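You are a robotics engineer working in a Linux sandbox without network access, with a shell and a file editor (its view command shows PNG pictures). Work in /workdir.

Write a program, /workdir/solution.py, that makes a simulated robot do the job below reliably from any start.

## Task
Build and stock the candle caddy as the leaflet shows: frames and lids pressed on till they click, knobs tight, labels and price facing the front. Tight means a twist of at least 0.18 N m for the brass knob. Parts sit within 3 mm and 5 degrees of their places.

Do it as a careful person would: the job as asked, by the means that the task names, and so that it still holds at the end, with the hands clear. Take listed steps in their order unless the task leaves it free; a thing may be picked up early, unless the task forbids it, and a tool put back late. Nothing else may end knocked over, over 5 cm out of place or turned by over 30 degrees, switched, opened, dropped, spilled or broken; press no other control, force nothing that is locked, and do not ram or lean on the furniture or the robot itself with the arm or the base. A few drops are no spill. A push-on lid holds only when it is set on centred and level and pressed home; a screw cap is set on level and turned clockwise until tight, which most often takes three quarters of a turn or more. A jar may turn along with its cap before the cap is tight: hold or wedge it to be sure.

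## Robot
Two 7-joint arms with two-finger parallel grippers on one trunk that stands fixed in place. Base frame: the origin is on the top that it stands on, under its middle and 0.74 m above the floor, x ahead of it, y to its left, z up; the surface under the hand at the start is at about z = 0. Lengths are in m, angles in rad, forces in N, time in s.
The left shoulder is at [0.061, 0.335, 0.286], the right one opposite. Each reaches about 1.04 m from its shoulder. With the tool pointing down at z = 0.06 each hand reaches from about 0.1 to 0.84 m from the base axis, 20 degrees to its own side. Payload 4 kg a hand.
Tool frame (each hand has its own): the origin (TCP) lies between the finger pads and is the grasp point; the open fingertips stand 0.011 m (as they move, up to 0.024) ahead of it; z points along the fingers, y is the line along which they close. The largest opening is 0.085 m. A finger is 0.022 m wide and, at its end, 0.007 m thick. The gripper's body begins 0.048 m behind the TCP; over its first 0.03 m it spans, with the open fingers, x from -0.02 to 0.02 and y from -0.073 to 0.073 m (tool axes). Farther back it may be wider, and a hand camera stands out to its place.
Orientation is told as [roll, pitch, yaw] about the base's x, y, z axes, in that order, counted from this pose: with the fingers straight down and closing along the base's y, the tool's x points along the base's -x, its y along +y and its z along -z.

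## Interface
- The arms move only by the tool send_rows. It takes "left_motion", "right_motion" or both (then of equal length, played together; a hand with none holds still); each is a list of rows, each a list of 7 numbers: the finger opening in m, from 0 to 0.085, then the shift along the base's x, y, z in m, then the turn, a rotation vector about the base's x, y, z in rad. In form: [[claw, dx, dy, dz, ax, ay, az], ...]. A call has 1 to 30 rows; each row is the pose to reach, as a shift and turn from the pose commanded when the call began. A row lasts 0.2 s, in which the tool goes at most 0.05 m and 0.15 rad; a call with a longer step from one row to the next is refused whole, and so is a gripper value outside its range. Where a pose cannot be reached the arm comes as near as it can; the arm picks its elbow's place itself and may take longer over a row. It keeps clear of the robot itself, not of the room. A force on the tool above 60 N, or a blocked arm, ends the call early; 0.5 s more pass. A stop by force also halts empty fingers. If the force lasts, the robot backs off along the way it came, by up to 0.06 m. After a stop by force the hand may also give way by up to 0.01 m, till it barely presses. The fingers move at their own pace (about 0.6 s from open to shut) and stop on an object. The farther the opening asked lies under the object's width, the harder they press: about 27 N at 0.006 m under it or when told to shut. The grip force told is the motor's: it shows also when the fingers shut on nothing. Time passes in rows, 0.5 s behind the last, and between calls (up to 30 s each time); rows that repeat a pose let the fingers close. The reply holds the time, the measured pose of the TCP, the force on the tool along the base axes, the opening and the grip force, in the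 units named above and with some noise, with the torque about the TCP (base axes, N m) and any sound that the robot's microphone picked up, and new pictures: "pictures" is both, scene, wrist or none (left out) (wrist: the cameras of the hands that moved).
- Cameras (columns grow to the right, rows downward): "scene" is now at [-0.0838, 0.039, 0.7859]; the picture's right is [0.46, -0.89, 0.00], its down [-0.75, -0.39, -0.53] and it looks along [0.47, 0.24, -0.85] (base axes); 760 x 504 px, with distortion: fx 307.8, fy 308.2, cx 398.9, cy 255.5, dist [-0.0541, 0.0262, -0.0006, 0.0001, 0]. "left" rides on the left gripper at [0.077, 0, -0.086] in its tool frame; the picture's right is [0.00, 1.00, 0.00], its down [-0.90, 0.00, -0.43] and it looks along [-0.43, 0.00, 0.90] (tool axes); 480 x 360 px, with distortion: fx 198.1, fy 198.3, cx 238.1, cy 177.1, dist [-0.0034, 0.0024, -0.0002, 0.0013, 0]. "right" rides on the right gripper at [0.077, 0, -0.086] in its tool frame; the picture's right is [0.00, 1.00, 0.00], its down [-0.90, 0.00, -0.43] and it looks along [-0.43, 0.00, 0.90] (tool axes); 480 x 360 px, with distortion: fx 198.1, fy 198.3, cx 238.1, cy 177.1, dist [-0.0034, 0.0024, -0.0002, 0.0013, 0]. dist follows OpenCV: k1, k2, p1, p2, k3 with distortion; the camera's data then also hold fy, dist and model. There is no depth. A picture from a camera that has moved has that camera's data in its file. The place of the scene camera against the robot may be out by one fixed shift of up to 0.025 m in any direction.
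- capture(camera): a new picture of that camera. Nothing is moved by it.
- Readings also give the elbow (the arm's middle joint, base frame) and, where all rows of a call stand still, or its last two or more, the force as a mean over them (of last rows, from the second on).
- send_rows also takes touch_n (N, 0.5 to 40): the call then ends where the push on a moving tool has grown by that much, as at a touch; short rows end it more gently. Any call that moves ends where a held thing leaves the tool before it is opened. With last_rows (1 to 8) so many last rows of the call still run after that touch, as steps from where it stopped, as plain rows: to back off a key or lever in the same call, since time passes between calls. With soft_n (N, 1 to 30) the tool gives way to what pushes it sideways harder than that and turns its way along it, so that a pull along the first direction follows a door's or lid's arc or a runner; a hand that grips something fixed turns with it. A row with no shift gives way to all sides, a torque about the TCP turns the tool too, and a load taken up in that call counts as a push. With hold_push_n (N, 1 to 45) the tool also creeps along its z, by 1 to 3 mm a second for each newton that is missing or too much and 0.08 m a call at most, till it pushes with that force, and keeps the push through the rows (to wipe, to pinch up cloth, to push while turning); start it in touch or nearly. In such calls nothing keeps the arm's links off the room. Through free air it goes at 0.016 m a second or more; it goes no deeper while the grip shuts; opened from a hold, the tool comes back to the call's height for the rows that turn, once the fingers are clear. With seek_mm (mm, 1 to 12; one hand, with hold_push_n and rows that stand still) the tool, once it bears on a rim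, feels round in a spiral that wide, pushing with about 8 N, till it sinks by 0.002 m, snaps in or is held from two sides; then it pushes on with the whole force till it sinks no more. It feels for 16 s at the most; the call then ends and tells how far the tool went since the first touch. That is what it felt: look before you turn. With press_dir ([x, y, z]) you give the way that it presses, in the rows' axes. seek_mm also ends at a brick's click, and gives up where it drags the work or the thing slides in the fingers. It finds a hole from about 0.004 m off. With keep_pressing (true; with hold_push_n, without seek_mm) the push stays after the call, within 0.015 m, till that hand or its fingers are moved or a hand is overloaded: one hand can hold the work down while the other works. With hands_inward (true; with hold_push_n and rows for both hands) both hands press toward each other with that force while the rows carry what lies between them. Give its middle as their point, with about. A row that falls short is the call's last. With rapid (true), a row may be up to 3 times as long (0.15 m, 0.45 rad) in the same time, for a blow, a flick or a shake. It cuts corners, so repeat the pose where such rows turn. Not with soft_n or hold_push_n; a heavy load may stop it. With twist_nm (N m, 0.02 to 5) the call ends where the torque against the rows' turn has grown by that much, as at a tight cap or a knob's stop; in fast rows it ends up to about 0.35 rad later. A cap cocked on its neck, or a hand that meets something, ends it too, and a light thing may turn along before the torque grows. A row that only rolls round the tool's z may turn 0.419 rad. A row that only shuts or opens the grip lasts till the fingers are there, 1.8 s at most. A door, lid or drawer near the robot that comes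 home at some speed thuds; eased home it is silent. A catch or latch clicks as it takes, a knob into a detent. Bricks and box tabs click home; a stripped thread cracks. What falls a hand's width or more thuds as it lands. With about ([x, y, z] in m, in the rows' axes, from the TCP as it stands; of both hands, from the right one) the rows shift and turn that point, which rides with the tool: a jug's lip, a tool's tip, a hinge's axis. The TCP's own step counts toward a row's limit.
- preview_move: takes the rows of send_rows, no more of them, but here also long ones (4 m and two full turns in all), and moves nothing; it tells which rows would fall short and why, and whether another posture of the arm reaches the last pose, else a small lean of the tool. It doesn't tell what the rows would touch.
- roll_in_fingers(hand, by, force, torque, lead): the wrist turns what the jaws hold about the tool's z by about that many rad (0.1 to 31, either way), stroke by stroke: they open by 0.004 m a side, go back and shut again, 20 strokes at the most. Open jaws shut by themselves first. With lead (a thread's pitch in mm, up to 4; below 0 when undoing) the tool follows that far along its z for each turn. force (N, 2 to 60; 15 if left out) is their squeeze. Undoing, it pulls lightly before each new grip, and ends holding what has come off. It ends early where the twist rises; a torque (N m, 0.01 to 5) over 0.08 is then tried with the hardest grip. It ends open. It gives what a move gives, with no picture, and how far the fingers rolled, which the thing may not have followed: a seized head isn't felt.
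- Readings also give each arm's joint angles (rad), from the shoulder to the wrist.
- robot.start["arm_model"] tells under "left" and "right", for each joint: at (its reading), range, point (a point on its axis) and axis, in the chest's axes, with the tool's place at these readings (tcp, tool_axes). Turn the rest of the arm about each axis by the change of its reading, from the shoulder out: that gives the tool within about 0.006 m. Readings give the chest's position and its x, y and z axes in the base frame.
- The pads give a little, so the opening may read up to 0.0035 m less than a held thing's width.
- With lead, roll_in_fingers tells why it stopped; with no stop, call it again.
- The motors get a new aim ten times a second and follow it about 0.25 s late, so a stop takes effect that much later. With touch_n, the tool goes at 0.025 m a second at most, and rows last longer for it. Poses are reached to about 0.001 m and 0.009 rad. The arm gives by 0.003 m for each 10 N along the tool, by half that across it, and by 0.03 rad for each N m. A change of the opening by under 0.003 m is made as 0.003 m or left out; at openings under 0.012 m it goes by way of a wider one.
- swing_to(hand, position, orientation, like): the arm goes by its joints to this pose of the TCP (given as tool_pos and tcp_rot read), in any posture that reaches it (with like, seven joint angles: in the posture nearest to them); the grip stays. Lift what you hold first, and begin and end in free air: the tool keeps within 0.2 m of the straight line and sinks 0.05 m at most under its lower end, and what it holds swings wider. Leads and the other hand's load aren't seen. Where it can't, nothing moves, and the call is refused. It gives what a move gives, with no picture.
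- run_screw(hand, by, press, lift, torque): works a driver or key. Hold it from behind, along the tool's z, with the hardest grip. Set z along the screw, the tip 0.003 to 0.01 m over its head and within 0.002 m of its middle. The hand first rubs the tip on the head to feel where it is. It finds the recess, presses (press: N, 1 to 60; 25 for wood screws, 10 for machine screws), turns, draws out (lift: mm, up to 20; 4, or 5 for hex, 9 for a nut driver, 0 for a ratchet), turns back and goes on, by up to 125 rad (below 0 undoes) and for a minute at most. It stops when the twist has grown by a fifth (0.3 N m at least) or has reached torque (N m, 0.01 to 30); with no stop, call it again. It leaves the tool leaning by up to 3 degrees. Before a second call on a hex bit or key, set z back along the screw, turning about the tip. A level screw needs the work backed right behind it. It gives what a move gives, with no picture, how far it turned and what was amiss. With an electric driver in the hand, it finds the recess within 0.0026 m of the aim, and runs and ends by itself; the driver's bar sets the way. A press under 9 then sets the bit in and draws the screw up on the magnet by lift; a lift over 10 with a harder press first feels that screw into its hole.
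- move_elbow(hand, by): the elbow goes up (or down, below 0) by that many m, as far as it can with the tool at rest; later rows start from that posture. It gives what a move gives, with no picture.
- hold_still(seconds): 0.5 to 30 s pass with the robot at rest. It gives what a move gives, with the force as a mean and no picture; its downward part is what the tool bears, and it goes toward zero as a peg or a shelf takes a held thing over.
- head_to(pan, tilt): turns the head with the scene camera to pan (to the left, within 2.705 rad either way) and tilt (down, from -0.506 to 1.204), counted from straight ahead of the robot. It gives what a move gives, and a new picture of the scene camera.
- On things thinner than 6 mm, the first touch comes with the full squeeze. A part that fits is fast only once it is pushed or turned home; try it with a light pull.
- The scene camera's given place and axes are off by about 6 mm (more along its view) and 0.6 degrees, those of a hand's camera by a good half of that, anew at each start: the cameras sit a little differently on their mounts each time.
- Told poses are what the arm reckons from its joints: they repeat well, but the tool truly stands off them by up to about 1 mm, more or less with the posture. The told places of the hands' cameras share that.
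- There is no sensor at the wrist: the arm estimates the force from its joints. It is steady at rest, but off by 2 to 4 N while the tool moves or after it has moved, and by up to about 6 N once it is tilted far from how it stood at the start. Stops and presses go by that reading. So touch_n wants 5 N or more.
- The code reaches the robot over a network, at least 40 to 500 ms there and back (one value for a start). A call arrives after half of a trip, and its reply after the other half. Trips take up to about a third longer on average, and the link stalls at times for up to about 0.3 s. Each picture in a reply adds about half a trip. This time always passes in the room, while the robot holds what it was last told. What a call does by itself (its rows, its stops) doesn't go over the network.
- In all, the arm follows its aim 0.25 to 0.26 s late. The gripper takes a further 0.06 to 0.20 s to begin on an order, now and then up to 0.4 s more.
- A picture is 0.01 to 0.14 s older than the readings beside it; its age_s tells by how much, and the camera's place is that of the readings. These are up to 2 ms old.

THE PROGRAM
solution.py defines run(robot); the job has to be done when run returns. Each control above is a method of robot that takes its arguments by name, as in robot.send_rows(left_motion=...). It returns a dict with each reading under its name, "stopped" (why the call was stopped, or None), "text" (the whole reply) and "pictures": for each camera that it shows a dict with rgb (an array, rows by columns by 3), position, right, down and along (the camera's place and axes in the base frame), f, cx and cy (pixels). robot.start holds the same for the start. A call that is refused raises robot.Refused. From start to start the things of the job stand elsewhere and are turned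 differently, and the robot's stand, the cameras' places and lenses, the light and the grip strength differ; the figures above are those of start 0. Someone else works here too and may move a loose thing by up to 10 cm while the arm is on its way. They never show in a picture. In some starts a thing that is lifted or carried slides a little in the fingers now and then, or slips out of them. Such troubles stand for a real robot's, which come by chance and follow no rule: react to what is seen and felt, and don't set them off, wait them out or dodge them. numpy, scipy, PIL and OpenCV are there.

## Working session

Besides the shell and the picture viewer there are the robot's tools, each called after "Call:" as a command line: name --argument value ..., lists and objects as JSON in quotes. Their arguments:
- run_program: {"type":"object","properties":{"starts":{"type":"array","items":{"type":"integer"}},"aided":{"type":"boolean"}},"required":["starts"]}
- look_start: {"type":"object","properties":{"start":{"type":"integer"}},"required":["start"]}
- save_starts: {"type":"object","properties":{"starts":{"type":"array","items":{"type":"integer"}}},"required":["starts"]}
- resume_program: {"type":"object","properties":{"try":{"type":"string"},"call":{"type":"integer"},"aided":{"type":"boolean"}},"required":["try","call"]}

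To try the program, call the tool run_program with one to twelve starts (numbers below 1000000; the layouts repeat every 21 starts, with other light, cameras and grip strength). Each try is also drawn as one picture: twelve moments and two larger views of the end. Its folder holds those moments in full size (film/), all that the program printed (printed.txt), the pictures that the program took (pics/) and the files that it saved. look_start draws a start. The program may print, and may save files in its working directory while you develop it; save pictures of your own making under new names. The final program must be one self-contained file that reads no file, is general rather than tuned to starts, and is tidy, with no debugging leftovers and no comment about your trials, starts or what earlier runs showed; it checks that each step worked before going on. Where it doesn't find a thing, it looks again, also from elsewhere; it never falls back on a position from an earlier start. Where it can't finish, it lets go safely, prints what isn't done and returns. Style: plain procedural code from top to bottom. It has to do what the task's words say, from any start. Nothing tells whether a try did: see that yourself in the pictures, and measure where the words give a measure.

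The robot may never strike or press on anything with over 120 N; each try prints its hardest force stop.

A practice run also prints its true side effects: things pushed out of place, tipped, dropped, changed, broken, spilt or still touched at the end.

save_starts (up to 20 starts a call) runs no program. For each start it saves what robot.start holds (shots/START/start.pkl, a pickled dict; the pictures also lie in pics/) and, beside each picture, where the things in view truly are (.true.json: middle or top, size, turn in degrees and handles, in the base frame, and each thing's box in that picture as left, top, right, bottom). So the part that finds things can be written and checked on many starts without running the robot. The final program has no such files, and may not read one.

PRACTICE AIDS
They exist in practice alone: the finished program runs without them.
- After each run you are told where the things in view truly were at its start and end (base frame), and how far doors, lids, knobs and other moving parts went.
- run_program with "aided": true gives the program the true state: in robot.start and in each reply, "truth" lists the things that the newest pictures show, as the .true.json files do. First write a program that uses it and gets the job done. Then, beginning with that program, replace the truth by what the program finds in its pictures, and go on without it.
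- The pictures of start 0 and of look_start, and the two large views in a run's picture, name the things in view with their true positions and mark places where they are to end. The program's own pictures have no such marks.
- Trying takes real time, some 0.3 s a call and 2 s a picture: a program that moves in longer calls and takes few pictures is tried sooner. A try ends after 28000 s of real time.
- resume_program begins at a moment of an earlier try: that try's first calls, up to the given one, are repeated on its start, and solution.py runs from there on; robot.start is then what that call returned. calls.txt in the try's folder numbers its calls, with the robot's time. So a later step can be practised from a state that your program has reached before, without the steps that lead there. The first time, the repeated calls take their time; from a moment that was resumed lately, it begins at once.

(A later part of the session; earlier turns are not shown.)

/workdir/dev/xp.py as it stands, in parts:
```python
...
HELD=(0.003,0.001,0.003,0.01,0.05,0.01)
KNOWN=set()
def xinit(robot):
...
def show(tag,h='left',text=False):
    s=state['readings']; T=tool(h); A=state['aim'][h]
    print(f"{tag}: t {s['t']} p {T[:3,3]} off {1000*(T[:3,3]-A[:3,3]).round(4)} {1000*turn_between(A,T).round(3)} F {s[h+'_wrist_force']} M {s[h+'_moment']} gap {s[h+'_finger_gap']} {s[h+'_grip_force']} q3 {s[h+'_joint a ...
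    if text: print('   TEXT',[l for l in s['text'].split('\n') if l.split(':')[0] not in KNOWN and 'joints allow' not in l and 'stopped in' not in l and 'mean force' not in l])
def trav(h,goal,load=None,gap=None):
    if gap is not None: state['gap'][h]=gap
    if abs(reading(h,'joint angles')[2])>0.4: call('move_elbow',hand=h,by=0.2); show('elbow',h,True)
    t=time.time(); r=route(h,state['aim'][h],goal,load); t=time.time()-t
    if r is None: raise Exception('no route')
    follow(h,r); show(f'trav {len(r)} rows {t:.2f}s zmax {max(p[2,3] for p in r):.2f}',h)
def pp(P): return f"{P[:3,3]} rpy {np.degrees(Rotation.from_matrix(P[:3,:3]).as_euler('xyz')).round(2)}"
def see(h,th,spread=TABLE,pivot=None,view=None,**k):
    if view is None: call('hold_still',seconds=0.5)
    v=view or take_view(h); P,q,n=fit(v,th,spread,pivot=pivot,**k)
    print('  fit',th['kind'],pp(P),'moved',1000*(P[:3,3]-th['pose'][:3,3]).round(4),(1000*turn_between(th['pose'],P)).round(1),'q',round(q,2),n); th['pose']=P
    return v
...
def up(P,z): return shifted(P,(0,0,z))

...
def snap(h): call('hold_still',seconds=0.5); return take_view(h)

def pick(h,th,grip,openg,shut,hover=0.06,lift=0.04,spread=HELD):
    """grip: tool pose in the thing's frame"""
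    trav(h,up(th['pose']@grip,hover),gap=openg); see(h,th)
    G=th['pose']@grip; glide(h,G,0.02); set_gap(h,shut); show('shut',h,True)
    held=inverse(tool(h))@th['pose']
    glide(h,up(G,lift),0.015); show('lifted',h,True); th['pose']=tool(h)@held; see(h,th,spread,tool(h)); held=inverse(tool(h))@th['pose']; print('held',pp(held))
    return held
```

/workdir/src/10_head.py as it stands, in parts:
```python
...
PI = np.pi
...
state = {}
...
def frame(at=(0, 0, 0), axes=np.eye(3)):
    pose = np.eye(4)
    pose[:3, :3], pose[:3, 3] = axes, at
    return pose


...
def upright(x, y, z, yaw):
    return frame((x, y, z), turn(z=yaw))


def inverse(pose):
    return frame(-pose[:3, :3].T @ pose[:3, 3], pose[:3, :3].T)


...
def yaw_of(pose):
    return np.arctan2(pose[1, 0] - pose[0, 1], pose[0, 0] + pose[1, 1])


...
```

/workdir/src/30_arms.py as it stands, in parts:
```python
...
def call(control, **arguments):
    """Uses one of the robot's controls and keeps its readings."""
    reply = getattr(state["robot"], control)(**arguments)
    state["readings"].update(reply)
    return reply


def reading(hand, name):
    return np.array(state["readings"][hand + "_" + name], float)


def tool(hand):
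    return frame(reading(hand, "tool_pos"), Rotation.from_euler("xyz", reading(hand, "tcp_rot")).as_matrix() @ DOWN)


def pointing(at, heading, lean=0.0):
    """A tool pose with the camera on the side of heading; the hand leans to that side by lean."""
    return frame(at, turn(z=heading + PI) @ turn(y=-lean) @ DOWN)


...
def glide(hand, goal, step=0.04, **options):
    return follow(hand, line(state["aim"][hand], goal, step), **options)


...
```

```bash
cd /workdir && cat src/30_arms.py src/40_fit.py src/45_pose.py
```

```text
# ---------------------------------------------------------------- moving the arms

UPPER_ARM, FOREARM, WRIST_TO_TOOL = 0.42, 0.314, 0.31
OPEN = 0.085


def call(control, **arguments):
    """Uses one of the robot's controls and keeps its readings."""
    reply = getattr(state["robot"], control)(**arguments)
    state["readings"].update(reply)
    return reply


def reading(hand, name):
    return np.array(state["readings"][hand + "_" + name], float)


def tool(hand):
    return frame(reading(hand, "tool_pos"), Rotation.from_euler("xyz", reading(hand, "tcp_rot")).as_matrix() @ DOWN)


def pointing(at, heading, lean=0.0):
    """A tool pose with the camera on the side of heading; the hand leans to that side by lean."""
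    return frame(at, turn(z=heading + PI) @ turn(y=-lean) @ DOWN)


def wrist_roll(hand, pose):
    """The last joint's angle (of a left arm, elbow up) at a tool pose, or None if that is out of reach."""
    wrist = pose[:3, 3] - WRIST_TO_TOOL * pose[:3, 2] - state["shoulder"][hand]
    reach = np.linalg.norm(wrist)
    if not 0.255 < reach < 0.712:
        return None
    slope = np.arccos(wrist[2] / reach) + np.arccos((reach ** 2 + FOREARM ** 2 - UPPER_ARM ** 2) / (2 * reach * FOREARM))
    local = (turn(z=np.arctan2(wrist[1], wrist[0])) @ turn(y=slope)).T @ pose[:3, :3]
    bend, roll = np.arccos(local[2, 2]), np.arctan2(-local[2, 1], local[2, 0])
    return roll if 0.25 < bend < 1.95 and abs(roll) < 2.85 and local[0, 2] > 0 else None


def follow(hand, poses, gap=None, **options):
    """Sends the tool through poses, one row each. Returns the last reply."""
    state["gap"][hand] = state["gap"][hand] if gap is None else gap
    for first in range(0, len(poses), 21):
        aim, some = state["aim"][hand], poses[first:first + 21]
        rows = [[float(v) for v in (state["gap"][hand], *(pose[:3, 3] - aim[:3, 3]), *turn_between(aim, pose))]
                for pose in some]
        reply = call("send_rows", **{hand + "_motion": rows}, **options)
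        now = tool(hand)
        astray = distance(now, some[-1]) > 0.004 or np.linalg.norm(turn_between(now, some[-1])) > 0.03
        state["aim"][hand] = now if reply["stopped"] or astray or "hold_push_n" in options else some[-1]
        if reply["stopped"]:
            break
    return reply


def line(start, goal, step=0.04, swing=0.13):
    """Poses on the straight way from start to goal."""
    rotation = turn_between(start, goal)
    count = int(max(distance(start, goal) / step, np.linalg.norm(rotation) / swing)) + 1
    return [frame(start[:3, 3] + share * (goal[:3, 3] - start[:3, 3]), turn(*(share * rotation)) @ start[:3, :3])
            for share in np.arange(1, count + 1) / count]


def glide(hand, goal, step=0.04, **options):
    return follow(hand, line(state["aim"][hand], goal, step), **options)


def set_gap(hand, gap):
    """Opens or shuts the fingers; returns the opening that they come to."""
    follow(hand, [state["aim"][hand]], gap)
    return float(reading(hand, "finger_gap"))


def polar(hand, pose):
    """Radius, bearing and height of a tool pose round its shoulder, and its roll, pitch and yaw."""
    x, y, _ = pose[:3, 3] - state["shoulder"][hand]
    angles = Rotation.from_matrix(pose[:3, :3] @ DOWN).as_euler("xyz")
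    roll = wrist_roll(hand, pose)
    if roll is None:
        roll = reading(hand, "joint angles")[6] * (1 if hand == "left" else -1)
    middle = np.arctan2(y, x) - PI - roll
    return np.array([np.hypot(x, y), np.arctan2(y, x), pose[2, 3], *angles[:2], middle + wrap(angles[2] - middle)])


def arc(hand, corners):
    """Poses along a path given by polar corners."""
    poses = []
    for a, b in zip(corners, corners[1:]):
        length = np.linalg.norm((b - a)[:3] * (1, max(a[0], b[0]), 1))
        count = int(np.ceil(max(length / 0.04, np.linalg.norm((b - a)[3:]) / 0.125) - 0.01))
        for radius, bearing, height, *angles in np.linspace(a, b, count + 1)[1:]:
            at = state["shoulder"][hand][:2] + radius * np.array([np.cos(bearing), np.sin(bearing)])
            poses.append(frame((*at, height), Rotation.from_euler("xyz", angles).as_matrix() @ DOWN))
    return poses


def obstacles(leave_out=()):
    """Points on the robot's own columns and on all things but those left out."""
    return np.vstack([state["columns"]] + [apply(thing["pose"], SURFACES[thing["kind"]]) for thing in state["things"]
                                           if not any(thing is other for other in leave_out)])


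def clearance(solids, pose, points):
    """The room between points and solids that ride on a tool at pose."""
    local = apply(inverse(pose), points)
    corners = np.vstack([apply(solid["pose"], CORNERS * solid["half"]) for solid in solids])
    close = np.all((local > corners.min(0) - 0.05) & (local < corners.max(0) + 0.05), axis=1)
    return min(nearest(solids, local[close]), 0.05)


def route(hand, start, goal, load=None):
    """The shortest clear way up, round and down to goal, or None. A load is (thing, its pose in the tool)."""
    solids, points = hand_solids(state["gap"][hand] if load is None else 0.06), obstacles(load[:1] if load else ())
    if load:
        box = bounds_of(SURFACES[load[0]["kind"]])
        solids.append(dict(box, pose=load[1] @ box["pose"]))
    a, b = polar(hand, start), polar(hand, goal)
    rooms = [clearance(solids, pose, points) for pose in (start, goal)]
    for margin in (0.03, 0.015):
        for height in np.arange(max(a[2], b[2]), 0.5, 0.04):
            for most, least in ((1, 0), (0.52, 0.28), (0.42, 0.36), (0.3, 0.2)):
                up, down = (np.r_[np.clip(end[0], least, most), end[1], height, end[3:]] for end in (a, b))
                poses = arc(hand, [a, up, down, b])
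                rolls = [wrist_roll(hand, pose) for pose in poses[2:]]
                if None in rolls or np.abs(np.diff(rolls)).max(initial=0) > 1:
                    continue
                if all(clearance(solids, pose, points) > min([margin] + [
                        room - 0.002 + 0.15 * distance(pose, end) for room, end in zip(rooms, (start, goal))])
                       for pose in poses):
                    return poses or [goal]
    return None

# ---------------------------------------------------------------- fitting shapes to pictures

CORNERS = np.array([(x, y, z) for x in (-1, 1) for y in (-1, 1) for z in (-1, 1)], float)
SWELL = -0.1                           # pixels by which dark things seem larger


def project(view, points, camera=None):
    """Pixels of base-frame points."""
    q = apply(inverse(view["camera"] if camera is None else camera), points)
    depth = np.maximum(q[..., 2], 1e-3)
    x, y = np.clip(q[..., 0] / depth, -2, 2), np.clip(q[..., 1] / depth, -2, 2)
    k1, k2, p1, p2, k3 = view["dist"]
    r2 = x * x + y * y
    gain = 1 + r2 * (k1 + r2 * (k2 + r2 * k3))
    lens = view["lens"]
    return np.stack([lens[0, 0] * (x * gain + 2 * p1 * x * y + p2 * (r2 + 2 * x * x)) + lens[0, 2],
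                     lens[1, 1] * (y * gain + p1 * (r2 + 2 * y * y) + 2 * p2 * x * y) + lens[1, 2]], -1)


def rays_of(view, pixels):
    flat = cv2.undistortPoints(pixels.reshape(-1, 1, 2).astype(float), view["lens"], view["dist"])[:, 0]
    return unit(np.column_stack([flat, np.ones(len(flat))]) @ view["camera"][:3, :3].T)


def in_picture(view, pixels, margin):
    rows, columns = view["rgb"].shape[:2]
    return np.all((pixels > margin) & (pixels < np.array([columns, rows]) - 1 - margin), -1)


def sample(picture, pixels):
    """The picture's values at a 2-d array of pixels."""
    pixels = pixels.astype(np.float32)
    return cv2.remap(picture, pixels[..., 0], pixels[..., 1], cv2.INTER_CUBIC, borderMode=cv2.BORDER_REPLICATE)


def round_span(origin, rays, radius):
    a = rays[:, 0] ** 2 + rays[:, 1] ** 2
    b = rays[:, :2] @ origin[:2]
    square = b * b - a * (origin[:2] @ origin[:2] - radius ** 2)
    root = np.sqrt(np.where(square > 0, square, np.nan))
    return (-b - root) / a, (-b + root) / a


def cast(view, scene, pixels):
    """Paint and distance of the first solid behind each pixel. A scene is a list of (solids, pose)."""
    flat = pixels.reshape(-1, 2)
    rays, eye = rays_of(view, flat), view["camera"][:3, 3]
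    paint, depth = np.zeros(len(flat), int), np.full(len(flat), np.inf)
    for solids, pose in scene:
        poses = pose @ np.array([solid["pose"] for solid in solids])
        halves = np.array([solid["half"] for solid in solids])
        outlines = project(view, np.einsum("sij,skj->ski", poses[:, :3, :3], halves[:, None] * CORNERS)
                           + poses[:, None, :3, 3])
        for solid, place, low, high in zip(solids, poses, outlines.min(1) - 4, outlines.max(1) + 4):
            some = np.flatnonzero((flat[:, 0] > low[0]) & (flat[:, 0] < high[0])
                                  & (flat[:, 1] > low[1]) & (flat[:, 1] < high[1]))
            if len(some) == 0:
                continue
            origin, local = (eye - place[:3, 3]) @ place[:3, :3], rays[some] @ place[:3, :3] + 1e-12
            a, b = (-solid["half"] - origin) / local, (solid["half"] - origin) / local
            enter, leave = np.minimum(a, b).max(1), np.maximum(a, b).min(1)
            if solid["round"]:
                a, b = round_span(origin, local, solid["half"][0])
                enter, leave = np.maximum(enter, a), np.minimum(leave, b)
            if solid["bore"]:
                a, b = round_span(origin, local, solid["bore"])
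                enter = np.where((enter > a) & (enter < b), b, enter)
            hit = (enter < leave) & (enter > 0) & (enter < depth[some])
            paint[some[hit]], depth[some[hit]] = solid["paint"], enter[hit]
    return paint.reshape(pixels.shape[:-1]), depth.reshape(pixels.shape[:-1])


def edges_of(solid, eye, focal):
    """Points on a solid's edges (in shares of its half sizes), their directions, and a wire's half width."""
    half, points, directions = solid["half"], [], []
    pixel = np.linalg.norm(eye) / focal
    spacing = 2.5 * pixel

    def line(through, axis):
        count = int(max(1, 2 * half[axis] / spacing))
        along = np.tile(np.array(through, float), (count, 1))
        along[:, axis] = (np.arange(count) + 0.5) * 2 / count - 1
        points.append(along)
        directions.append(np.tile(np.eye(3)[axis], (count, 1)))

    if solid["round"]:
        for radius in (r for r in (half[0], solid["bore"]) if r > 2 * pixel):
            angles = np.linspace(0, 2 * PI, int(max(10, 2 * PI * radius / spacing)), endpoint=False)
            x, y = np.cos(angles), np.sin(angles)
            for end in (-1, 1):
                points.append(np.column_stack([x * radius / half[0], y * radius / half[0], np.full(len(x), end)]))
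                directions.append(np.column_stack([-y, x, np.zeros(len(x))]))
        for side in (-1, 1):
            angle = np.arctan2(eye[1], eye[0]) + side * np.arccos(min(1, half[0] / np.hypot(*eye[:2])))
            line((np.cos(angle), np.sin(angle), 0), 2)
    else:
        for axis in range(3):
            for corner in CORNERS[CORNERS[:, axis] > 0]:
                line(corner, axis)
    steps = sum(map(len, points))
    if solid["round"] and half[0] < min(2.5 * pixel, half[2]):
        line((0, 0, 0), 2)
    points = np.vstack(points)
    return points, np.vstack(directions), np.where(np.arange(len(points)) < steps, 0.0, half[0])


def expected_edges(view, solids, pose, others):
    """The places where a part should show a clear step of colour, or a thin wire, in a view."""
    eye, focal = view["camera"][:3, 3], view["lens"][0, 0]
    parts = []
    for index, solid in enumerate(solids):
        shares, directions, wire = edges_of(solid, apply(inverse(pose @ solid["pose"]), eye), focal)
        parts.append((apply(solid["pose"], shares * solid["half"]), directions @ solid["pose"][:3, :3].T, wire,
                      shares, np.full(len(wire), index)))
    points, directions, wire, shares, owner = (np.concatenate(column) for column in zip(*parts))
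    world = apply(pose, points)
    pixels = project(view, world)
    along = project(view, apply(pose, points + 1e-4 * directions)) - pixels
    away = np.linalg.norm(world - eye, axis=1)
    scene = [(solids, pose)] + others
    keep = np.flatnonzero(in_picture(view, pixels, 5) & (np.linalg.norm(along, axis=1) * away > 2e-5 * focal))
    if len(keep):
        keep = keep[cast(view, scene, pixels[keep])[1] > away[keep] - 0.0005 - 4 * wire[keep]]
    if len(keep) == 0:
        return None
    normal = unit(along[keep])[:, ::-1] * (1, -1)
    width = np.linalg.norm(project(view, world[keep] + wire[keep, None] * unit(
        np.cross(directions[keep] @ pose[:3, :3].T, world[keep] - eye))) - pixels[keep], axis=1)
    steps = np.array([-3.0, -2.0, -1.0, -0.1, 0.1, 1.0, 2.0, 3.0])
    offsets = steps + np.sign(steps) * 1.15 * width[:, None]
    paint = cast(view, scene, pixels[keep, None] + offsets[..., None] * normal[:, None])[0]
    own = np.array([solid["paint"] for solid in solids])[owner[keep]]
    before, after = paint[:, 0], np.where(width > 0, own, paint[:, -1])
    contrast = COLOURS[after] - COLOURS[before]
    clean = (paint[:, :4] == paint[:, :1]).all(1) & (paint[:, 4:] == paint[:, -1:]).all(1)
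    clean &= np.where(width > 0, paint[:, 0] == paint[:, -1], True) & (paint != PAINT_INDEX["unknown"]).all(1)
    light = np.minimum(COLOURS[before].sum(1), COLOURS[after].sum(1)) > 1.3
    contrast -= light[:, None] * contrast.mean(1, keepdims=True)       # shade is as dark as these: go by hue
    clean &= np.linalg.norm(contrast, axis=1) > np.where(light, 0.15, 0.3)
    if not clean.any():
        return None
    keep = keep[clean]
    return {"points": points[keep], "pixels": pixels[keep], "normal": normal[clean], "width": width[clean],
            "contrast": contrast[clean], "shares": shares[keep], "owner": owner[keep]}


def find_edges(view, edges, reach):
    """Searches across each expected edge; adds where the picture has it and whether it was there."""
    offsets = np.arange(-reach - 4, reach + 4.1, 0.5)
    normal = edges["normal"]
    across = edges["pixels"][:, None] + offsets[None, :, None] * normal[:, None]
    along = (normal[:, ::-1] * (1, -1))[:, None]
    colours = sum(sample(view["rgb"], across + side * along) for side in (-0.8, 0, 0.8)) / 3
    profile = np.einsum("nkc,nc->nk", colours, edges["contrast"]) / (edges["contrast"] ** 2).sum(1)[:, None]
    step = 7 * gaussian_filter1d(profile, 1.6, axis=1, order=1, mode="nearest")
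    ridge = -22 * gaussian_filter1d(profile, 2.6, axis=1, order=2, mode="nearest")
    response = np.where(edges["width"][:, None] > 0, ridge, step)
    peaks = (response >= np.roll(response, 1, 1)) & (response > np.roll(response, -1, 1)) & (np.abs(offsets) <= reach)
    merit = np.where(peaks, np.minimum(response, 0.7) * (1 - 0.5 * (offsets / reach) ** 2), 0)
    best, rows = np.clip(merit.argmax(1), 1, len(offsets) - 2), np.arange(len(normal))
    left, middle, right = (response[rows, best + k] for k in (-1, 0, 1))
    found = (merit.max(1) > 0) & (middle > 0.18)
    offset = offsets[best] + 0.25 * (left - right) / np.minimum(left - 2 * middle + right, -1e-6)
    offset = np.where(found, offset, 0)
    return dict(edges, found=found, target=edges["pixels"] + offset[:, None] * normal,
                swell=np.where(edges["width"] > 0, 0, np.sign(edges["contrast"].sum(1).round(3))))


def misses(view, edges, pose, swell, camera=None):
    """Pixels by which the found edges lie off the part's; dark things seem larger by swell."""
    pixels = project(view, apply(pose, edges["points"]), camera)
    return ((edges["target"] - pixels) * edges["normal"]).sum(1) - swell * edges["swell"]



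def nudge(change):
    return frame(change[:3], turn(*change[3:]))


def solve(residuals, change, spread, scale):
    """Robust least squares for a small change, whose parts are expected within their spread."""
    for _ in range(4):
        misfit = residuals(change)
        slopes = np.column_stack([(residuals(change + step) - misfit) / 1e-5 for step in 1e-5 * np.eye(len(change))])
        weights = min(1, 60 / len(misfit)) / (scale ** 2 + misfit ** 2) / (1 + (misfit / (3 * scale)) ** 2)
        change = change - np.linalg.solve((slopes.T * weights) @ slopes + np.diag(spread ** -2.0),
                                          (slopes.T * weights) @ misfit + change / spread ** 2)
    return change


def surroundings(view, thing):
    """What may hide a thing in a view, or lie behind it."""
    near = [other for other in state["things"] if other is not thing and (
        in_picture(view, project(view, apply(other["pose"], SURFACES[other["kind"]][::20])), -20).any())]
    return [(hand_solids(view["gap"]), view["tool"])] + [(SHAPES[other["kind"]], other["pose"]) for other in near]


def fit(view, thing, spread, reaches=(5, 3, 2), pivot=None):
    """Moves a thing's pose onto the edges in a view, by about spread along and round the pivot's axes.

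    Returns the pose, the share of the expected edges that are there, and their number."""
    pivot = thing["pose"] if pivot is None else pivot
    rest, others = inverse(pivot) @ thing["pose"], surroundings(view, thing)
    change = np.zeros(6)
    for reach in reaches:
        edges = expected_edges(view, SHAPES[thing["kind"]], pivot @ nudge(change) @ rest, others)
        edges = edges and find_edges(view, edges, reach)
        if edges is None or edges["found"].sum() < 8:
            return thing["pose"], 0.0, 0
        change = solve(lambda c: misses(view, edges, pivot @ nudge(c) @ rest, SWELL)[edges["found"]],
                       change, np.array(spread), reach / 6)
    pose = pivot @ nudge(change) @ rest
    agree = edges["found"] & (np.abs(misses(view, edges, pose, SWELL)) < 0.8)
    return pose, agree.mean(), agree.sum()


def take_view(hand):
    """A picture from a hand's camera, with the table's colour as white."""
    picture = call("capture", camera=hand)["pictures"][hand]
    rgb = np.array(picture["rgb"], np.float32)
    brightness = rgb.sum(2)
    u, _, v = np.linalg.svd(np.column_stack([picture[axis] for axis in ("right", "down", "along")]))
    told = frame(picture["position"], u @ v)
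    return {"rgb": rgb / np.median(rgb[brightness > np.percentile(brightness, 70)], axis=0),
            "told": told, "camera": told @ state["mount"][hand], "tool": tool(hand),
            "gap": float(reading(hand, "finger_gap")), "dist": np.array(picture["dist"], float),
            "lens": np.array([[picture["f"], 0, picture["cx"]], [0, picture["fy"], picture["cy"]], [0, 0, 1]], float)}
```

```bash
cd /workdir && cat dev/xp.py dev/ex4.py dev/mk.sh dev/eng.py dev/mont.py
```

```text
# ---- experiment helpers
import pickle, time
np.set_printoptions(precision=4,suppress=True,linewidth=170)
M0=np.array([0.88,-3.47,0.28,4.78,-1.94,-4.53])/1000
TABLE=(0.01,0.01,1e-5,1e-5,1e-5,0.1)
HELD=(0.003,0.001,0.003,0.01,0.05,0.01)
KNOWN=set()
def xinit(robot):
    s=robot.start; KNOWN.update(s); KNOWN.add('taken')
    state.update(robot=robot,readings=dict(s),shoulder={'left':np.array([0.06,0.33,0.286]),'right':np.array([0.06,-0.33,0.286])},
      gap={h:min(0.085,s[h+'_finger_gap']) for h in('left','right')},mount={'left':nudge(M0),'right':np.eye(4)})
    state['aim']={h:tool(h) for h in('left','right')}
    state['columns']=np.vstack([surface_points([disc(0.06,y,(0,0.4),0.05,'unknown')],0.015) for y in(0.33,-0.33)])
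    T=[]
    def add(k,x,y,z,a): T.append(dict(kind=k,pose=upright(x,y,z,a))); return T[-1]
    r=np.radians
    X=dict(base=add('base',0.3665,0.2261,0,1.4985),tier=add('tier',0.5129,0.2587,0,1.5938),bar=add('bar',0.178,0.2217,0,1.495),rack=add('rack',0.2838,-0.0961,0,1.438),
      f1=add('frame',0.2893,-0.0531,0.006,1.44),f2=add('frame',0.278,-0.141,0.006,1.44),stand=add('stand',0.5519,0.6859,0,1.9466),sign=add('sign',0.5519,0.6859,0.006,1.9466),
      b1=add('brown candle',0.438,0.478,0,r(98)),b2=add('brown candle',0.344,0.687,0,r(103)),b3=add('brown candle',0.243,0.618,0,r(174)),
      g1=add('green candle',0.421,0.565,0,r(43)),g2=add('green candle',0.281,0.519,0,r(104)),k1=add('knob',0.571,0.471,0,0),k2=add('knob',0.544,0.552,0,0))
    for i,(x,y) in enumerate([(0.403,-0.022),(0.439,-0.112),(0.564,0.027),(0.528,-0.05),(0.563,-0.187)]): X[f'l{i+1}']=add('lid',x,y,0,0)
    state['things']=T
    return X
def show(tag,h='left',text=False):
    s=state['readings']; T=tool(h); A=state['aim'][h]
    print(f"{tag}: t {s['t']} p {T[:3,3]} off {1000*(T[:3,3]-A[:3,3]).round(4)} {1000*turn_between(A,T).round(3)} F {s[h+'_wrist_force']} M {s[h+'_moment']} gap {s[h+'_finger_gap']} {s[h+'_grip_force']} q3 {s[h+'_joint angles'][2]} stop {s['stopped'] and s['stopped'][:90]}")
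    if text: print('   TEXT',[l for l in s['text'].split('\n') if l.split(':')[0] not in KNOWN and 'joints allow' not in l and 'stopped in' not in l and 'mean force' not in l])
def trav(h,goal,load=None,gap=None):
    if gap is not None: state['gap'][h]=gap
    if abs(reading(h,'joint angles')[2])>0.4: call('move_elbow',hand=h,by=0.2); show('elbow',h,True)
    t=time.time(); r=route(h,state['aim'][h],goal,load); t=time.time()-t
    if r is None: raise Exception('no route')
    follow(h,r); show(f'trav {len(r)} rows {t:.2f}s zmax {max(p[2,3] for p in r):.2f}',h)
def pp(P): return f"{P[:3,3]} rpy {np.degrees(Rotation.from_matrix(P[:3,:3]).as_euler('xyz')).round(2)}"
def see(h,th,spread=TABLE,pivot=None,view=None,**k):
    if view is None: call('hold_still',seconds=0.5)
    v=view or take_view(h); P,q,n=fit(v,th,spread,pivot=pivot,**k)
    print('  fit',th['kind'],pp(P),'moved',1000*(P[:3,3]-th['pose'][:3,3]).round(4),(1000*turn_between(th['pose'],P)).round(1),'q',round(q,2),n); th['pose']=P
    return v
def dump(name):
    pickle.dump([(t['kind'],t['pose']) for t in state['things']],open(name+'.pkl','wb'))
def up(P,z): return shifted(P,(0,0,z))

def like(h,pose):
    w=pose[:3,3]-WRIST_TO_TOOL*pose[:3,2]-state['shoulder'][h]; r=np.linalg.norm(w); s=1 if h=='left' else -1
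    el=np.arccos((r*r-0.42**2-0.314**2)/(2*0.42*0.314)); sl=np.arccos(w[2]/r)+np.arccos((r*r+0.314**2-0.42**2)/(2*r*0.314)); az=np.arctan2(w[1],w[0])
    a,b,c=Rotation.from_matrix((turn(z=az)@turn(y=sl)).T@pose[:3,:3]@turn(z=PI)).as_euler('ZYZ')
    return [float(v) for v in(-s*az,sl-el,0,el,s*a,b,s*c)]
def swing(h,P):
    call('swing_to',hand=h,position=[float(v) for v in P[:3,3]],orientation=[float(v) for v in Rotation.from_matrix(P[:3,:3]@DOWN).as_euler('xyz')],like=like(h,P)); state['aim'][h]=P
    show('swing',h,True); print(np.round(like(h,P),3),state['readings'][h+'_joint angles'])

def snap(h): call('hold_still',seconds=0.5); return take_view(h)

def pick(h,th,grip,openg,shut,hover=0.06,lift=0.04,spread=HELD):
    """grip: tool pose in the thing's frame"""
    trav(h,up(th['pose']@grip,hover),gap=openg); see(h,th)
    G=th['pose']@grip; glide(h,G,0.02); set_gap(h,shut); show('shut',h,True)
    held=inverse(tool(h))@th['pose']
    glide(h,up(G,lift),0.015); show('lifted',h,True); th['pose']=tool(h)@held; see(h,th,spread,tool(h)); held=inverse(tool(h))@th['pose']; print('held',pp(held))
    return held
def run(robot):
    X=xinit(robot); h='left'
    base=X['base']; B=base['pose']; front=yaw_of(B)-PI/2
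    X['f1']['pose']=B@frame((0.145,0,0.012))
    f=X['f2']
    held=pick(h,f,pointing((0,0,0.21),0),0.05,0.005,0.07,0.06)
    tgt=B@frame((-0.145,0,0.012))
    trav(h,up(tgt@inverse(held),0.04),(f,held)); f['pose']=tool(h)@held; v=see(h,f,HELD,tool(h)); see(h,base,view=v); held=inverse(tool(h))@f['pose']; print('held',pp(held))
    tgt=base['pose']@frame((-0.145,0,0.012))
    P=tgt@inverse(held)
    glide(h,up(P,0.028)); show('above')
    glide(h,up(P,-0.005),touch_n=6); show('touch',text=True); print('expected z',P[2,3])
    r=follow(h,[state['aim'][h]]*8,hold_push_n=19); show(f'push',text=True)
    set_gap(h,0.05); glide(h,up(P,0.07)); f['pose']=tgt.copy(); see(h,f,(0.002,0.002,0.003,0.02,0.02,0.02))
    # tier
    t=X['tier']
    held=pick(h,t,pointing((0,0,0.028),0),0.085,0.045,0.1,0.04)
    tgt=B@frame((0,0,0.1277))
    P=tgt@inverse(held)
    trav(h,up(P,0.15),(t,held)); t['pose']=tool(h)@held; v=see(h,t,HELD,tool(h)); held=inverse(tool(h))@t['pose']; print('held',pp(held))
    P=tgt@inverse(held)
    glide(h,up(P,0.137)); show('above'); snap(h)
    glide(h,up(P,-0.005),touch_n=6); show('touch',text=True); print('expected z',P[2,3]); snap(h)
    set_gap(h,0.08); glide(h,up(P,0.13)); t['pose']=tgt.copy(); see(h,t,(0.002,0.002,0.003,0.02,0.02,0.02))
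    # bar
    b=X['bar']
    held=pick(h,b,pointing((-0.05,0,0.026),PI,0.4),0.05,0.01,0.08,0.04)
    tgt=B@frame((0,0,0.2345))
    P=tgt@inverse(held)
    trav(h,up(P,0.045),(b,held)); b['pose']=tool(h)@held; v=see(h,b,HELD,tool(h)); held=inverse(tool(h))@b['pose']; print('held',pp(held))
    P=tgt@inverse(held)
    glide(h,up(P,0.031)); show('above'); snap(h)
    glide(h,up(P,-0.005),touch_n=6); show('touch',text=True); print('expected z',P[2,3]); snap(h)
    set_gap(h,0.05); glide(h,up(P,0.08)); b['pose']=tgt.copy(); see(h,b,(0.002,0.002,0.003,0.02,0.02,0.02))
    dump('things')
#!/bin/bash
# mk.sh [experiment file]: builds solution.py
cd /workdir
if [ -n "$1" ]; then cat src/[1-8]*.py dev/xp.py $1 > solution.py; else cat src/*.py > solution.py; fi
python3 -m py_compile solution.py
import glob,json,pickle,os
_root='/workdir/src/'
for _f in sorted(glob.glob(_root+'*.py')):
    exec(compile(open(_f).read(),_f,'exec'),globals())
np.set_printoptions(precision=4,suppress=True,linewidth=170)
CAM_IN_TOOL=frame((0.077,0,-0.086),np.array([[0,1,0],[-0.9029,0,-0.4298],[-0.4298,0,0.9029]]).T)
def loadview(f,mount=None,gap=0.085):
    f=f[:-4] if f.endswith('.png') else f
    c=json.load(open(f+'.json')); rgb=cv2.imread(f+'.png')[:,:,::-1].astype(np.float32)
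    A=np.array([c['right'],c['down'],c['along']]).T;U,_,Vt=np.linalg.svd(A)
    told=frame(c['position'],U@Vt)
    g=rgb.sum(2); white=np.median(rgb[g>np.percentile(g,70)],0)
    v=dict(rgb=rgb/white,raw=rgb,told=told,camera=told,lens=np.array([[c['f'],0,c['cx']],[0,c['fy'],c['cy']],[0,0,1]]),dist=np.array(c['dist'],float),gap=gap,name=f)
    v['tool']=told@inverse(CAM_IN_TOOL)
    if mount is not None: v['camera']=told@frame(mount[:3],turn(*mount[3:]))
    return v
def overlay(view,edges_list,sc=3,gamma=0.7):
    im=(255*np.clip(view['rgb']*0.9,0,1)**gamma).astype(np.uint8)[:,:,::-1]
    im=cv2.resize(im,None,fx=sc,fy=sc,interpolation=cv2.INTER_CUBIC)
    for e in edges_list:
        if e is None: continue
        for i,p in enumerate(e['pixels']):
            q=tuple(int(round(x)) for x in (p+0.5)*sc-0.5)
            ok='found' in e and e['found'][i]
            cv2.circle(im,q,1,((0,255,0) if np.linalg.norm(e['target'][i]-p)<0.6 else (0,200,255)) if ok else (0,0,255),-1)
    return im
def wireframe(view,scene,sc=3,gamma=0.6):
    H,W=view['rgb'].shape[:2]
    im=(255*np.clip(view['rgb']*0.9,0,1)**gamma).astype(np.uint8)[:,:,::-1]
    im=cv2.resize(im,None,fx=sc,fy=sc,interpolation=cv2.INTER_CUBIC)
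    for solids,pose in scene:
        for s in solids:
            sh,d,w=edges_of(s,apply(inverse(pose@s['pose']),view['camera'][:3,3]),view['lens'][0,0]*1.5)
            P=apply(pose@s['pose'],sh*s['half']);px=project(view,P)
            ok=in_picture(view,px,0)
            if not ok.any(): continue
            P,px,w=P[ok],px[ok],w[ok]
            vis=cast(view,scene,px)[1]>np.linalg.norm(P-view['camera'][:3,3],axis=1)-0.0005-4*w
            for p in px[vis]:
                q=np.round((p+0.5)*sc-0.5).astype(int); im[q[1],q[0]]=(0,0,255)
    return im
def ortho(view,pose,nx,ny,res):
    u,v=np.meshgrid((np.arange(nx)-(nx-1)/2)*res,-(np.arange(ny)-(ny-1)/2)*res)
    im=sample(view['rgb'],project(view,apply(pose,np.stack([u,v,0*u],-1))))
    return (255*np.clip(im*0.9,0,1)**0.6).astype(np.uint8)[:,:,::-1].copy()
def ruler(im,res,step=0.01):
    H,W=im.shape[:2]
    for t in np.arange(-0.3,0.3,step):
        x=int(round(t/res+(W-1)/2));y=int(round(t/res+(H-1)/2));big=abs(round(t/step))%5==0
        cv2.line(im,(x,0),(x,14 if big else 6),(0,0,255));cv2.line(im,(0,y),(14 if big else 6,y),(0,0,255))
    return im
def finger_tip(gap): return 0.011+0.013*(1-(gap/0.085)**2.3)
def grip0(gap):
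    tip=finger_tip(gap);g=gap/2
    s=[block((-0.04,0.04),(-0.045,0.045),(-0.09,-0.066),'unknown'),block((-0.021,0.021),(-0.075,0.075),(-0.09,-0.046),'unknown')]
    for k in(-1,1):
        s+=[block((-0.013,0.013),(k*(g-0.001),k*(g+0.017)),(tip-0.04,tip+0.002),'unknown'),block((-0.022,0.022),(k*(g-0.012),k*(g+0.04)),(-0.05,tip-0.034),'unknown')]
    return s
def geofit(views,make,par,poses,free,mount,fitmount=False,reaches=(6,3,2,2),others=lambda v:[],full=False,which=None):
    """par: dict of geometry; poses: list of [x,y,yaw,(z)] ; which: pose index per view"""
    which=which or [0]*len(views)
    x=np.r_[mount,-0.1,np.ravel(poses),[par[k] for k in free]]; L=len(poses[0]); n=len(poses)*L
    def unpack(x):
        p=dict(par);p.update(zip(free,x[7+n:]))
        Ps=[frame((a[0],a[1],a[3] if L>3 else 0),(turn(a[4],a[5],0) if L>4 else np.eye(3))@turn(z=a[2])) for a in x[7:7+n].reshape(-1,L)]
        return frame(x[:3],turn(*x[3:6])),x[6],Ps,make(p),p
    x0=x.copy()
    for reach in reaches:
        M,sw,Ps,S,p=unpack(x);E=[]
        for v,w in zip(views,which):
            v['camera']=v['told']@M
            e=expected_edges(v,S,Ps[w],[(hand_solids(v['gap']),v['tool'])]+others(v)); E.append(e and find_edges(v,e,reach))
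        def res(x):
            M,sw,Ps,S,p=unpack(x);out=[]
            PO=np.array([s['pose'] for s in S]);HA=np.array([s['half'] for s in S])
            for v,e,w in zip(views,E,which):
                if e is None: continue
                o=e['owner'];loc=e['shares']*HA[o];BO=np.array([s['bore'] for s in S])[o];rad=np.hypot(*e['shares'][:,:2].T);inn=(BO>0)&(rad<0.999)
                loc[inn,:2]=e['shares'][inn,:2]/rad[inn,None]*BO[inn,None];pts=np.einsum('nij,nj->ni',PO[o,:3,:3],loc)+PO[o,:3,3]
                out.append(misses(v,dict(e,points=pts),Ps[w],sw,v['told']@M)[e['found']])
            out.append((x[:6]-x0[:6])*(10 if fitmount else 1e6)); out.append((x[7+n:]-x0[7+n:])*100); out.append([(x[6]+0.1)*1e4]); out.append(x[7:7+n]-x0[7:7+n])
            return np.concatenate(out)
        r=least_squares(res,x,loss='soft_l1',f_scale=reach/8,x_scale=1e-3,max_nfev=25);x=r.x
    M,sw,Ps,S,p=unpack(x)
    print('mount',x[:6],'swell',round(x[6],3),'poses',x[7:7+n],'mad',np.median(np.abs(r.fun)),len(r.fun))
    print({k:round(float(p[k])*1000,2) for k in free})
    for v in views: v['camera']=v['told']@M
    return x[:6],Ps,S,p,E

def crop(v,scene,P,w=480,h=480,sc=6,gamma=1.0):
    x,y=(project(v,np.array(P,float))*sc).astype(int); im=cv2.copyMakeBorder(wireframe(v,scene,sc,gamma),h,h,w,w,0); return im[y+h//2:y+h//2+h,x+w//2:x+w//2+w]
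import sys,cv2,numpy as np
out=sys.argv[1]; sc=float(sys.argv[2]); nc=int(sys.argv[3])
ims=[]
for f in sys.argv[4:]:
    im=cv2.imread(f); im=cv2.resize(im,None,fx=sc,fy=sc,interpolation=cv2.INTER_CUBIC if sc>=1 else cv2.INTER_AREA)
    cv2.putText(im,f.split('/')[-1][:-4],(3,14),0,0.5,(0,255,255),1); ims.append(im)
H=max(i.shape[0] for i in ims);W=max(i.shape[1] for i in ims)
ims=[cv2.copyMakeBorder(i,0,H-i.shape[0],0,W-i.shape[1],0) for i in ims]
while len(ims)%nc: ims.append(ims[0]*0)
cv2.imwrite(out,np.vstack([np.hstack(ims[i:i+nc]) for i in range(0,len(ims),nc)]))
```

```bash
cd /workdir && tail -20 runs/010_start0/calls.txt; ls runs/010_start0 runs/010_start0/pics | tail -40; cat runs/010_start0/printed.txt | cut -c1-260 | tail -50
```

```text
121 164.3 s hold_still
122 164.3 s capture
123 165.9 s send_rows
124 166.9 s send_rows
125 168.1 s send_rows
126 169.1 s hold_still
127 169.1 s capture
128 172.3 s send_rows
129 173.4 s hold_still
130 173.4 s capture
131 174.3 s send_rows
132 175.3 s hold_still
133 175.4 s capture
134 177.6 s send_rows
135 178.6 s hold_still
136 178.7 s capture
137 179.7 s send_rows
138 180.6 s send_rows
139 181.7 s hold_still
140 181.7 s capture
film
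film.png
pics
printed.txt
solution.py
things.pkl

runs/010_start0/pics:
096_left.json
096_left.png
102_left.json
102_left.png
107_left.json
107_left.png
115_left.json
115_left.png
120_left.json
120_left.png
125_left.json
125_left.png
130_left.json
130_left.png
133_left.json
133_left.png
137_left.json
137_left.png
141_left.json
141_left.png
146_left.json
146_left.png
151_left.json
151_left.png
155_left.json
155_left.png
158_left.json
158_left.png
162_left.json
162_left.png
166_left.json
166_left.png
held [-0.0009 -0.0008  0.2136] rpy [-179.93    0.3     0.09]
elbow: t 114.4 p [ 0.2779 -0.1412  0.2761] off [ 0.3 -0.1  0.1] [ 4. -3.  1.] F [-0.2, 0.5, -1.7] M [-0.05, 0.07, 0.08] gap 0.016 26.0 q3 0.358 stop None
   TEXT ['left hand out of reach, approached as far as the arm can: row 1']
trav 8 rows 0.02s zmax 0.28: t 116.8 p [0.3565 0.083  0.2659] off [-0.3 -0.4  0.3] [ 4. -2.  1.] F [0.2, 0.1, -0.7] M [0.05, 0.09, 0.03] gap 0.016 25.9 q3 0.442 stop None
  fit frame [0.3566 0.0834 0.0451] rpy [-0.21 -0.58 85.9 ] moved [ 0.4  1.5 -7.2] [ 5.7 -2.2  0.1] q 0.97 209
  fit base [ 0.3662  0.2271 -0.    ] rpy [ 0.   -0.   85.79] moved [-0.3  1.  -0. ] [ 0.   0.  -1.2] q 1.0 119
held [ 0.0006 -0.0005  0.2203] rpy [179.96   0.64   0.08]
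above: t 118.7 p [0.3564 0.0841 0.2606] off [ 0.1 -0.3  0.3] [4. 3. 2.] F [-0.8, 0.1, -0.4] M [0.01, -0.03, 0.05] gap 0.016 25.7 q3 0.442 stop None
touch: t 120.8 p [0.3566 0.0839 0.2331] off [0. 0. 0.] [0. 0. 0.] F [0.0, -0.4, 1.0] M [0.05, -0.03, -0.03] gap 0.016 26.0 q3 0.433 stop stopped in row 1 (left hand): the force on the tool changed by as much as was asked; the c
   TEXT []
expected z 0.23232730225109363
push: t 122.9 p [0.3566 0.0821 0.2319] off [0. 0. 0.] [0. 0. 0.] F [-2.2, -0.6, 17.1] M [0.12, 0.0, -0.03] gap 0.016 26.0 q3 0.429 stop None
   TEXT ['heard: snap']
  fit frame [0.3556 0.0815 0.009 ] rpy [ 0.1  -0.43 85.95] moved [ 0.1 -1.1 -3. ] [7.7 1.1 2.9] q 1.0 196
elbow: t 127.9 p [0.3558 0.0866 0.2937] off [ 0.   0.2 -0.6] [ 2.  2. -1.] F [0.1, 0.4, -1.4] M [0.0, 0.05, 0.03] gap 0.0504 0.1 q3 0.433 stop None
   TEXT ['left hand out of reach, approached as far as the arm can: row 1']
trav 12 rows 0.01s zmax 0.29: t 130.9 p [0.5132 0.2589 0.1274] off [ 0.3  0.2 -0.6] [ 5.  6. -2.] F [-0.3, -0.4, -0.9] M [0.16, 0.0, 0.04] gap 0.0852 0.1 q3 0.501 stop None
  fit tier [ 0.5124  0.2586 -0.    ] rpy [ 0.   -0.   91.35] moved [-0.5 -0.1 -0. ] [0.  0.  0.6] q 1.0 206
shut: t 135.0 p [0.5125 0.2584 0.0276] off [ 0.1 -0.2 -0.4] [ 5.  3. -3.] F [-0.4, 0.2, 0.0] M [0.12, 0.07, 0.09] gap 0.0592 26.5 q3 0.403 stop None
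   TEXT []
lifted: t 136.1 p [0.5133 0.2581 0.0674] off [ 0.9 -0.5 -0.6] [ 5.  4. -4.] F [1.2, 0.3, -2.9] M [0.06, 0.35, -0.02] gap 0.0592 27.2 q3 0.449 stop None
   TEXT []
  fit tier [0.5126 0.2587 0.0403] rpy [ 0.19  0.03 91.3 ] moved [-0.6  0.4  0.5] [-0.6  2.3  0. ] q 0.98 544
held [ 0.0001 -0.0005  0.0269] rpy [-179.98   -0.32   -0.1 ]
elbow: t 138.5 p [0.5128 0.2586 0.0673] off [ 0.4  0.  -0.7] [ 5.  3. -3.] F [1.2, 0.6, -2.9] M [-0.07, 0.29, 0.01] gap 0.0592 27.2 q3 0.314 stop None
   TEXT ['left hand out of reach, approached as far as the arm can: row 1']
trav 12 rows 0.04s zmax 0.34: t 141.6 p [0.3671 0.2258 0.3042] off [ 0.2  0.  -0.4] [ 5.  3. -4.] F [-1.4, 1.3, -1.8] M [-0.12, -0.13, -0.11] gap 0.0592 26.9 q3 0.283 stop None
  fit tier [0.3669 0.226  0.2731] rpy [ 0.13 -0.09 85.59] moved [ 0.3 -0.2 -4.2] [-3.1 -0.8 -0.6] q 0.98 553
held [ 0.0001 -0.0005  0.0309] rpy [179.95  -0.43  -0.01]
above: t 143.5 p [0.3674 0.2258 0.2949] off [ 0.4  0.  -0.7] [ 3.  4. -5.] F [-1.0, 0.5, -1.7] M [0.04, -0.15, -0.05] gap 0.0592 26.9 q3 0.283 stop None
touch: t 151.1 p [0.3676 0.2254 0.1598] off [0. 0. 0.] [0. 0. 0.] F [-0.5, 0.3, -1.8] M [-0.2, -0.04, 0.03] gap 0.0592 27.0 q3 0.267 stop stopped in row 4 (left hand): the force on the tool changed by as much as was asked; the c
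   TEXT []
expected z 0.15863765059834084
  fit tier [0.3668 0.2256 0.1269] rpy [ 0.22  0.26 85.54] moved [ 0.3 -0.5 -0.8] [-4.2  4.3 -5.5] q 1.0 42
trav 31 rows 0.02s zmax 0.29: t 163.2 p [0.1739 0.1719 0.1056] off [-0.3  0.1 -0.4] [ 3. -2.  2.] F [-0.6, -0.6, -0.1] M [0.13, -0.01, 0.0] gap 0.0504 0.0 q3 -0.194 stop None
  fit bar [0.1786 0.2214 0.    ] rpy [-0.   -0.   85.75] moved [ 0.6 -0.3  0. ] [ 0.  -0.   1.7] q 0.66 154
shut: t 166.9 p [0.1746 0.1719 0.0264] off [-0.3  0.4  0.4] [ 2. -2. -0.] F [-0.2, 0.6, -0.7] M [0.14, 0.11, 0.06] gap 0.022 26.9 q3 -0.11 stop None
   TEXT []
lifted: t 168.1 p [0.1742 0.1718 0.066 ] off [-0.7  0.3 -0. ] [-2. -3.  2.] F [0.5, 0.8, -3.1] M [0.13, 0.04, 0.09] gap 0.022 27.3 q3 -0.168 stop None
   TEXT []
  fit bar [0.1774 0.2212 0.0408] rpy [ 0.05  0.51 85.57] moved [-0.6 -0.   1.4] [-4.7  2.1 -5.8] q 0.82 172
held [-0.036   0.0004  0.0423] rpy [-179.89  -23.2  -179.73]
trav 12 rows 0.02s zmax 0.30: t 172.3 p [0.3636 0.177  0.304 ] off [ 0.1  0.5 -0.2] [-2. -3.  0.] F [-1.0, 0.2, -1.7] M [0.11, 0.0, -0.02] gap 0.022 26.7 q3 -0.031 stop None
  fit bar [0.3665 0.2272 0.2794] rpy [-0.09 -0.1  85.82] moved [-0.2  0.6  0.1] [ 3.6  0.9 -1.1] q 0.73 164
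held [-0.0367  0.0004  0.0426] rpy [-179.83  -23.   -179.72]
above: t 174.3 p [0.3629 0.1759 0.2895] off [-0.4  0.1 -0.8] [-1. -3. -1.] F [-0.1, 0.1, -2.4] M [0.1, 0.14, -0.01] gap 0.022 27.1 q3 -0.035 stop None
touch: t 177.6 p [0.363  0.1765 0.2607] off [0. 0. 0.] [0. 0. 0.] F [0.0, 0.0, -1.2] M [0.24, 0.15, 0.15] gap 0.022 26.9 q3 -0.038 stop stopped in row 1 (left hand): the force on the tool changed by as much as was asked; the c
   TEXT []
expected z 0.2593336686377268
  fit bar [0.3661 0.2232 0.2378] rpy [-0.07  0.7  85.92] moved [-0.4 -2.9  3.3] [-12.3  -0.3   1.1] q 1.0 84
```

View /workdir/start0/pics/000_scene.png

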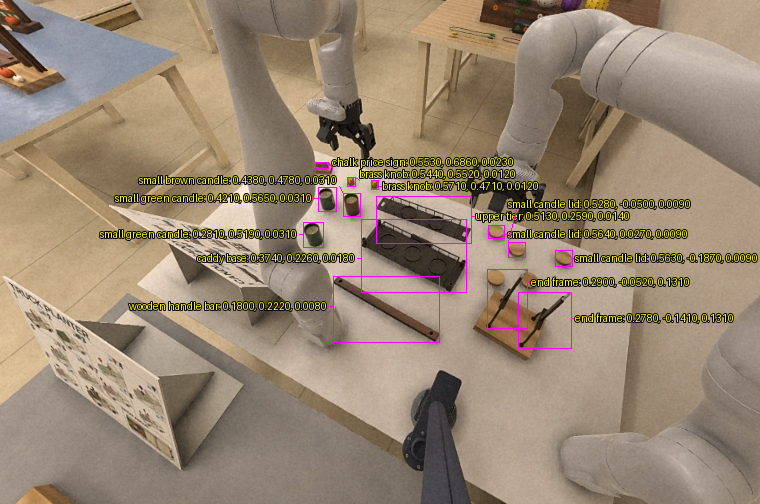

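```bash
cd /workdir && cat > dev/ex5.py <<'EOF'
def run(robot):
    X=xinit(robot); h='left'
    base=X['base']; base['pose']=B=upright(0.3665,0.2263,0,1.4980); front=yaw_of(B)-PI/2
    X['f1']['pose']=B@frame((0.145,0,0.012)); X['f2']['pose']=B@frame((-0.145,0,0.012))
    X['tier']['pose']=B@frame((0,0,0.1277)); X['bar']['pose']=B@frame((0,0,0.2345))
    k=X['k1']
    glide(h,up(state['aim'][h],0.03))
    held=pick(h,k,pointing((0,0,0.029),0),0.05,0.01,0.05,0.04)
    tgt=B@frame((0.145,0,0.2505))
    P=frame(tgt[:3,3],k['pose'][:3,:3])@inverse(held)
    trav(h,up(P,0.04),(k,held)); k['pose']=tool(h)@held; v=see(h,k,HELD,tool(h)); held=inverse(tool(h))@k['pose']; print('held',pp(held))
    see(h,X['f1'],view=v); see(h,X['bar'],view=v)
    glide(h,up(P,0.018)); show('above'); snap(h)
    glide(h,up(P,-0.003),touch_n=6); show('touch',text=True); print('expected z',P[2,3]); snap(h)
    for i in range(4):
        r=call('roll_in_fingers',hand=h,by=6.3,force=20,torque=0.25,lead=1.0); state['aim'][h]=tool(h); state['gap'][h]=float(reading(h,'finger_gap')); show('roll',text=True); print(r['text'][-600:] if i==0 else '', [x for x in r if x not in KNOWN]); snap(h)
    glide(h,up(state['aim'][h],0.05)); snap(h)
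EOF
dev/mk.sh dev/ex5.py
```

```text
(no output)
```

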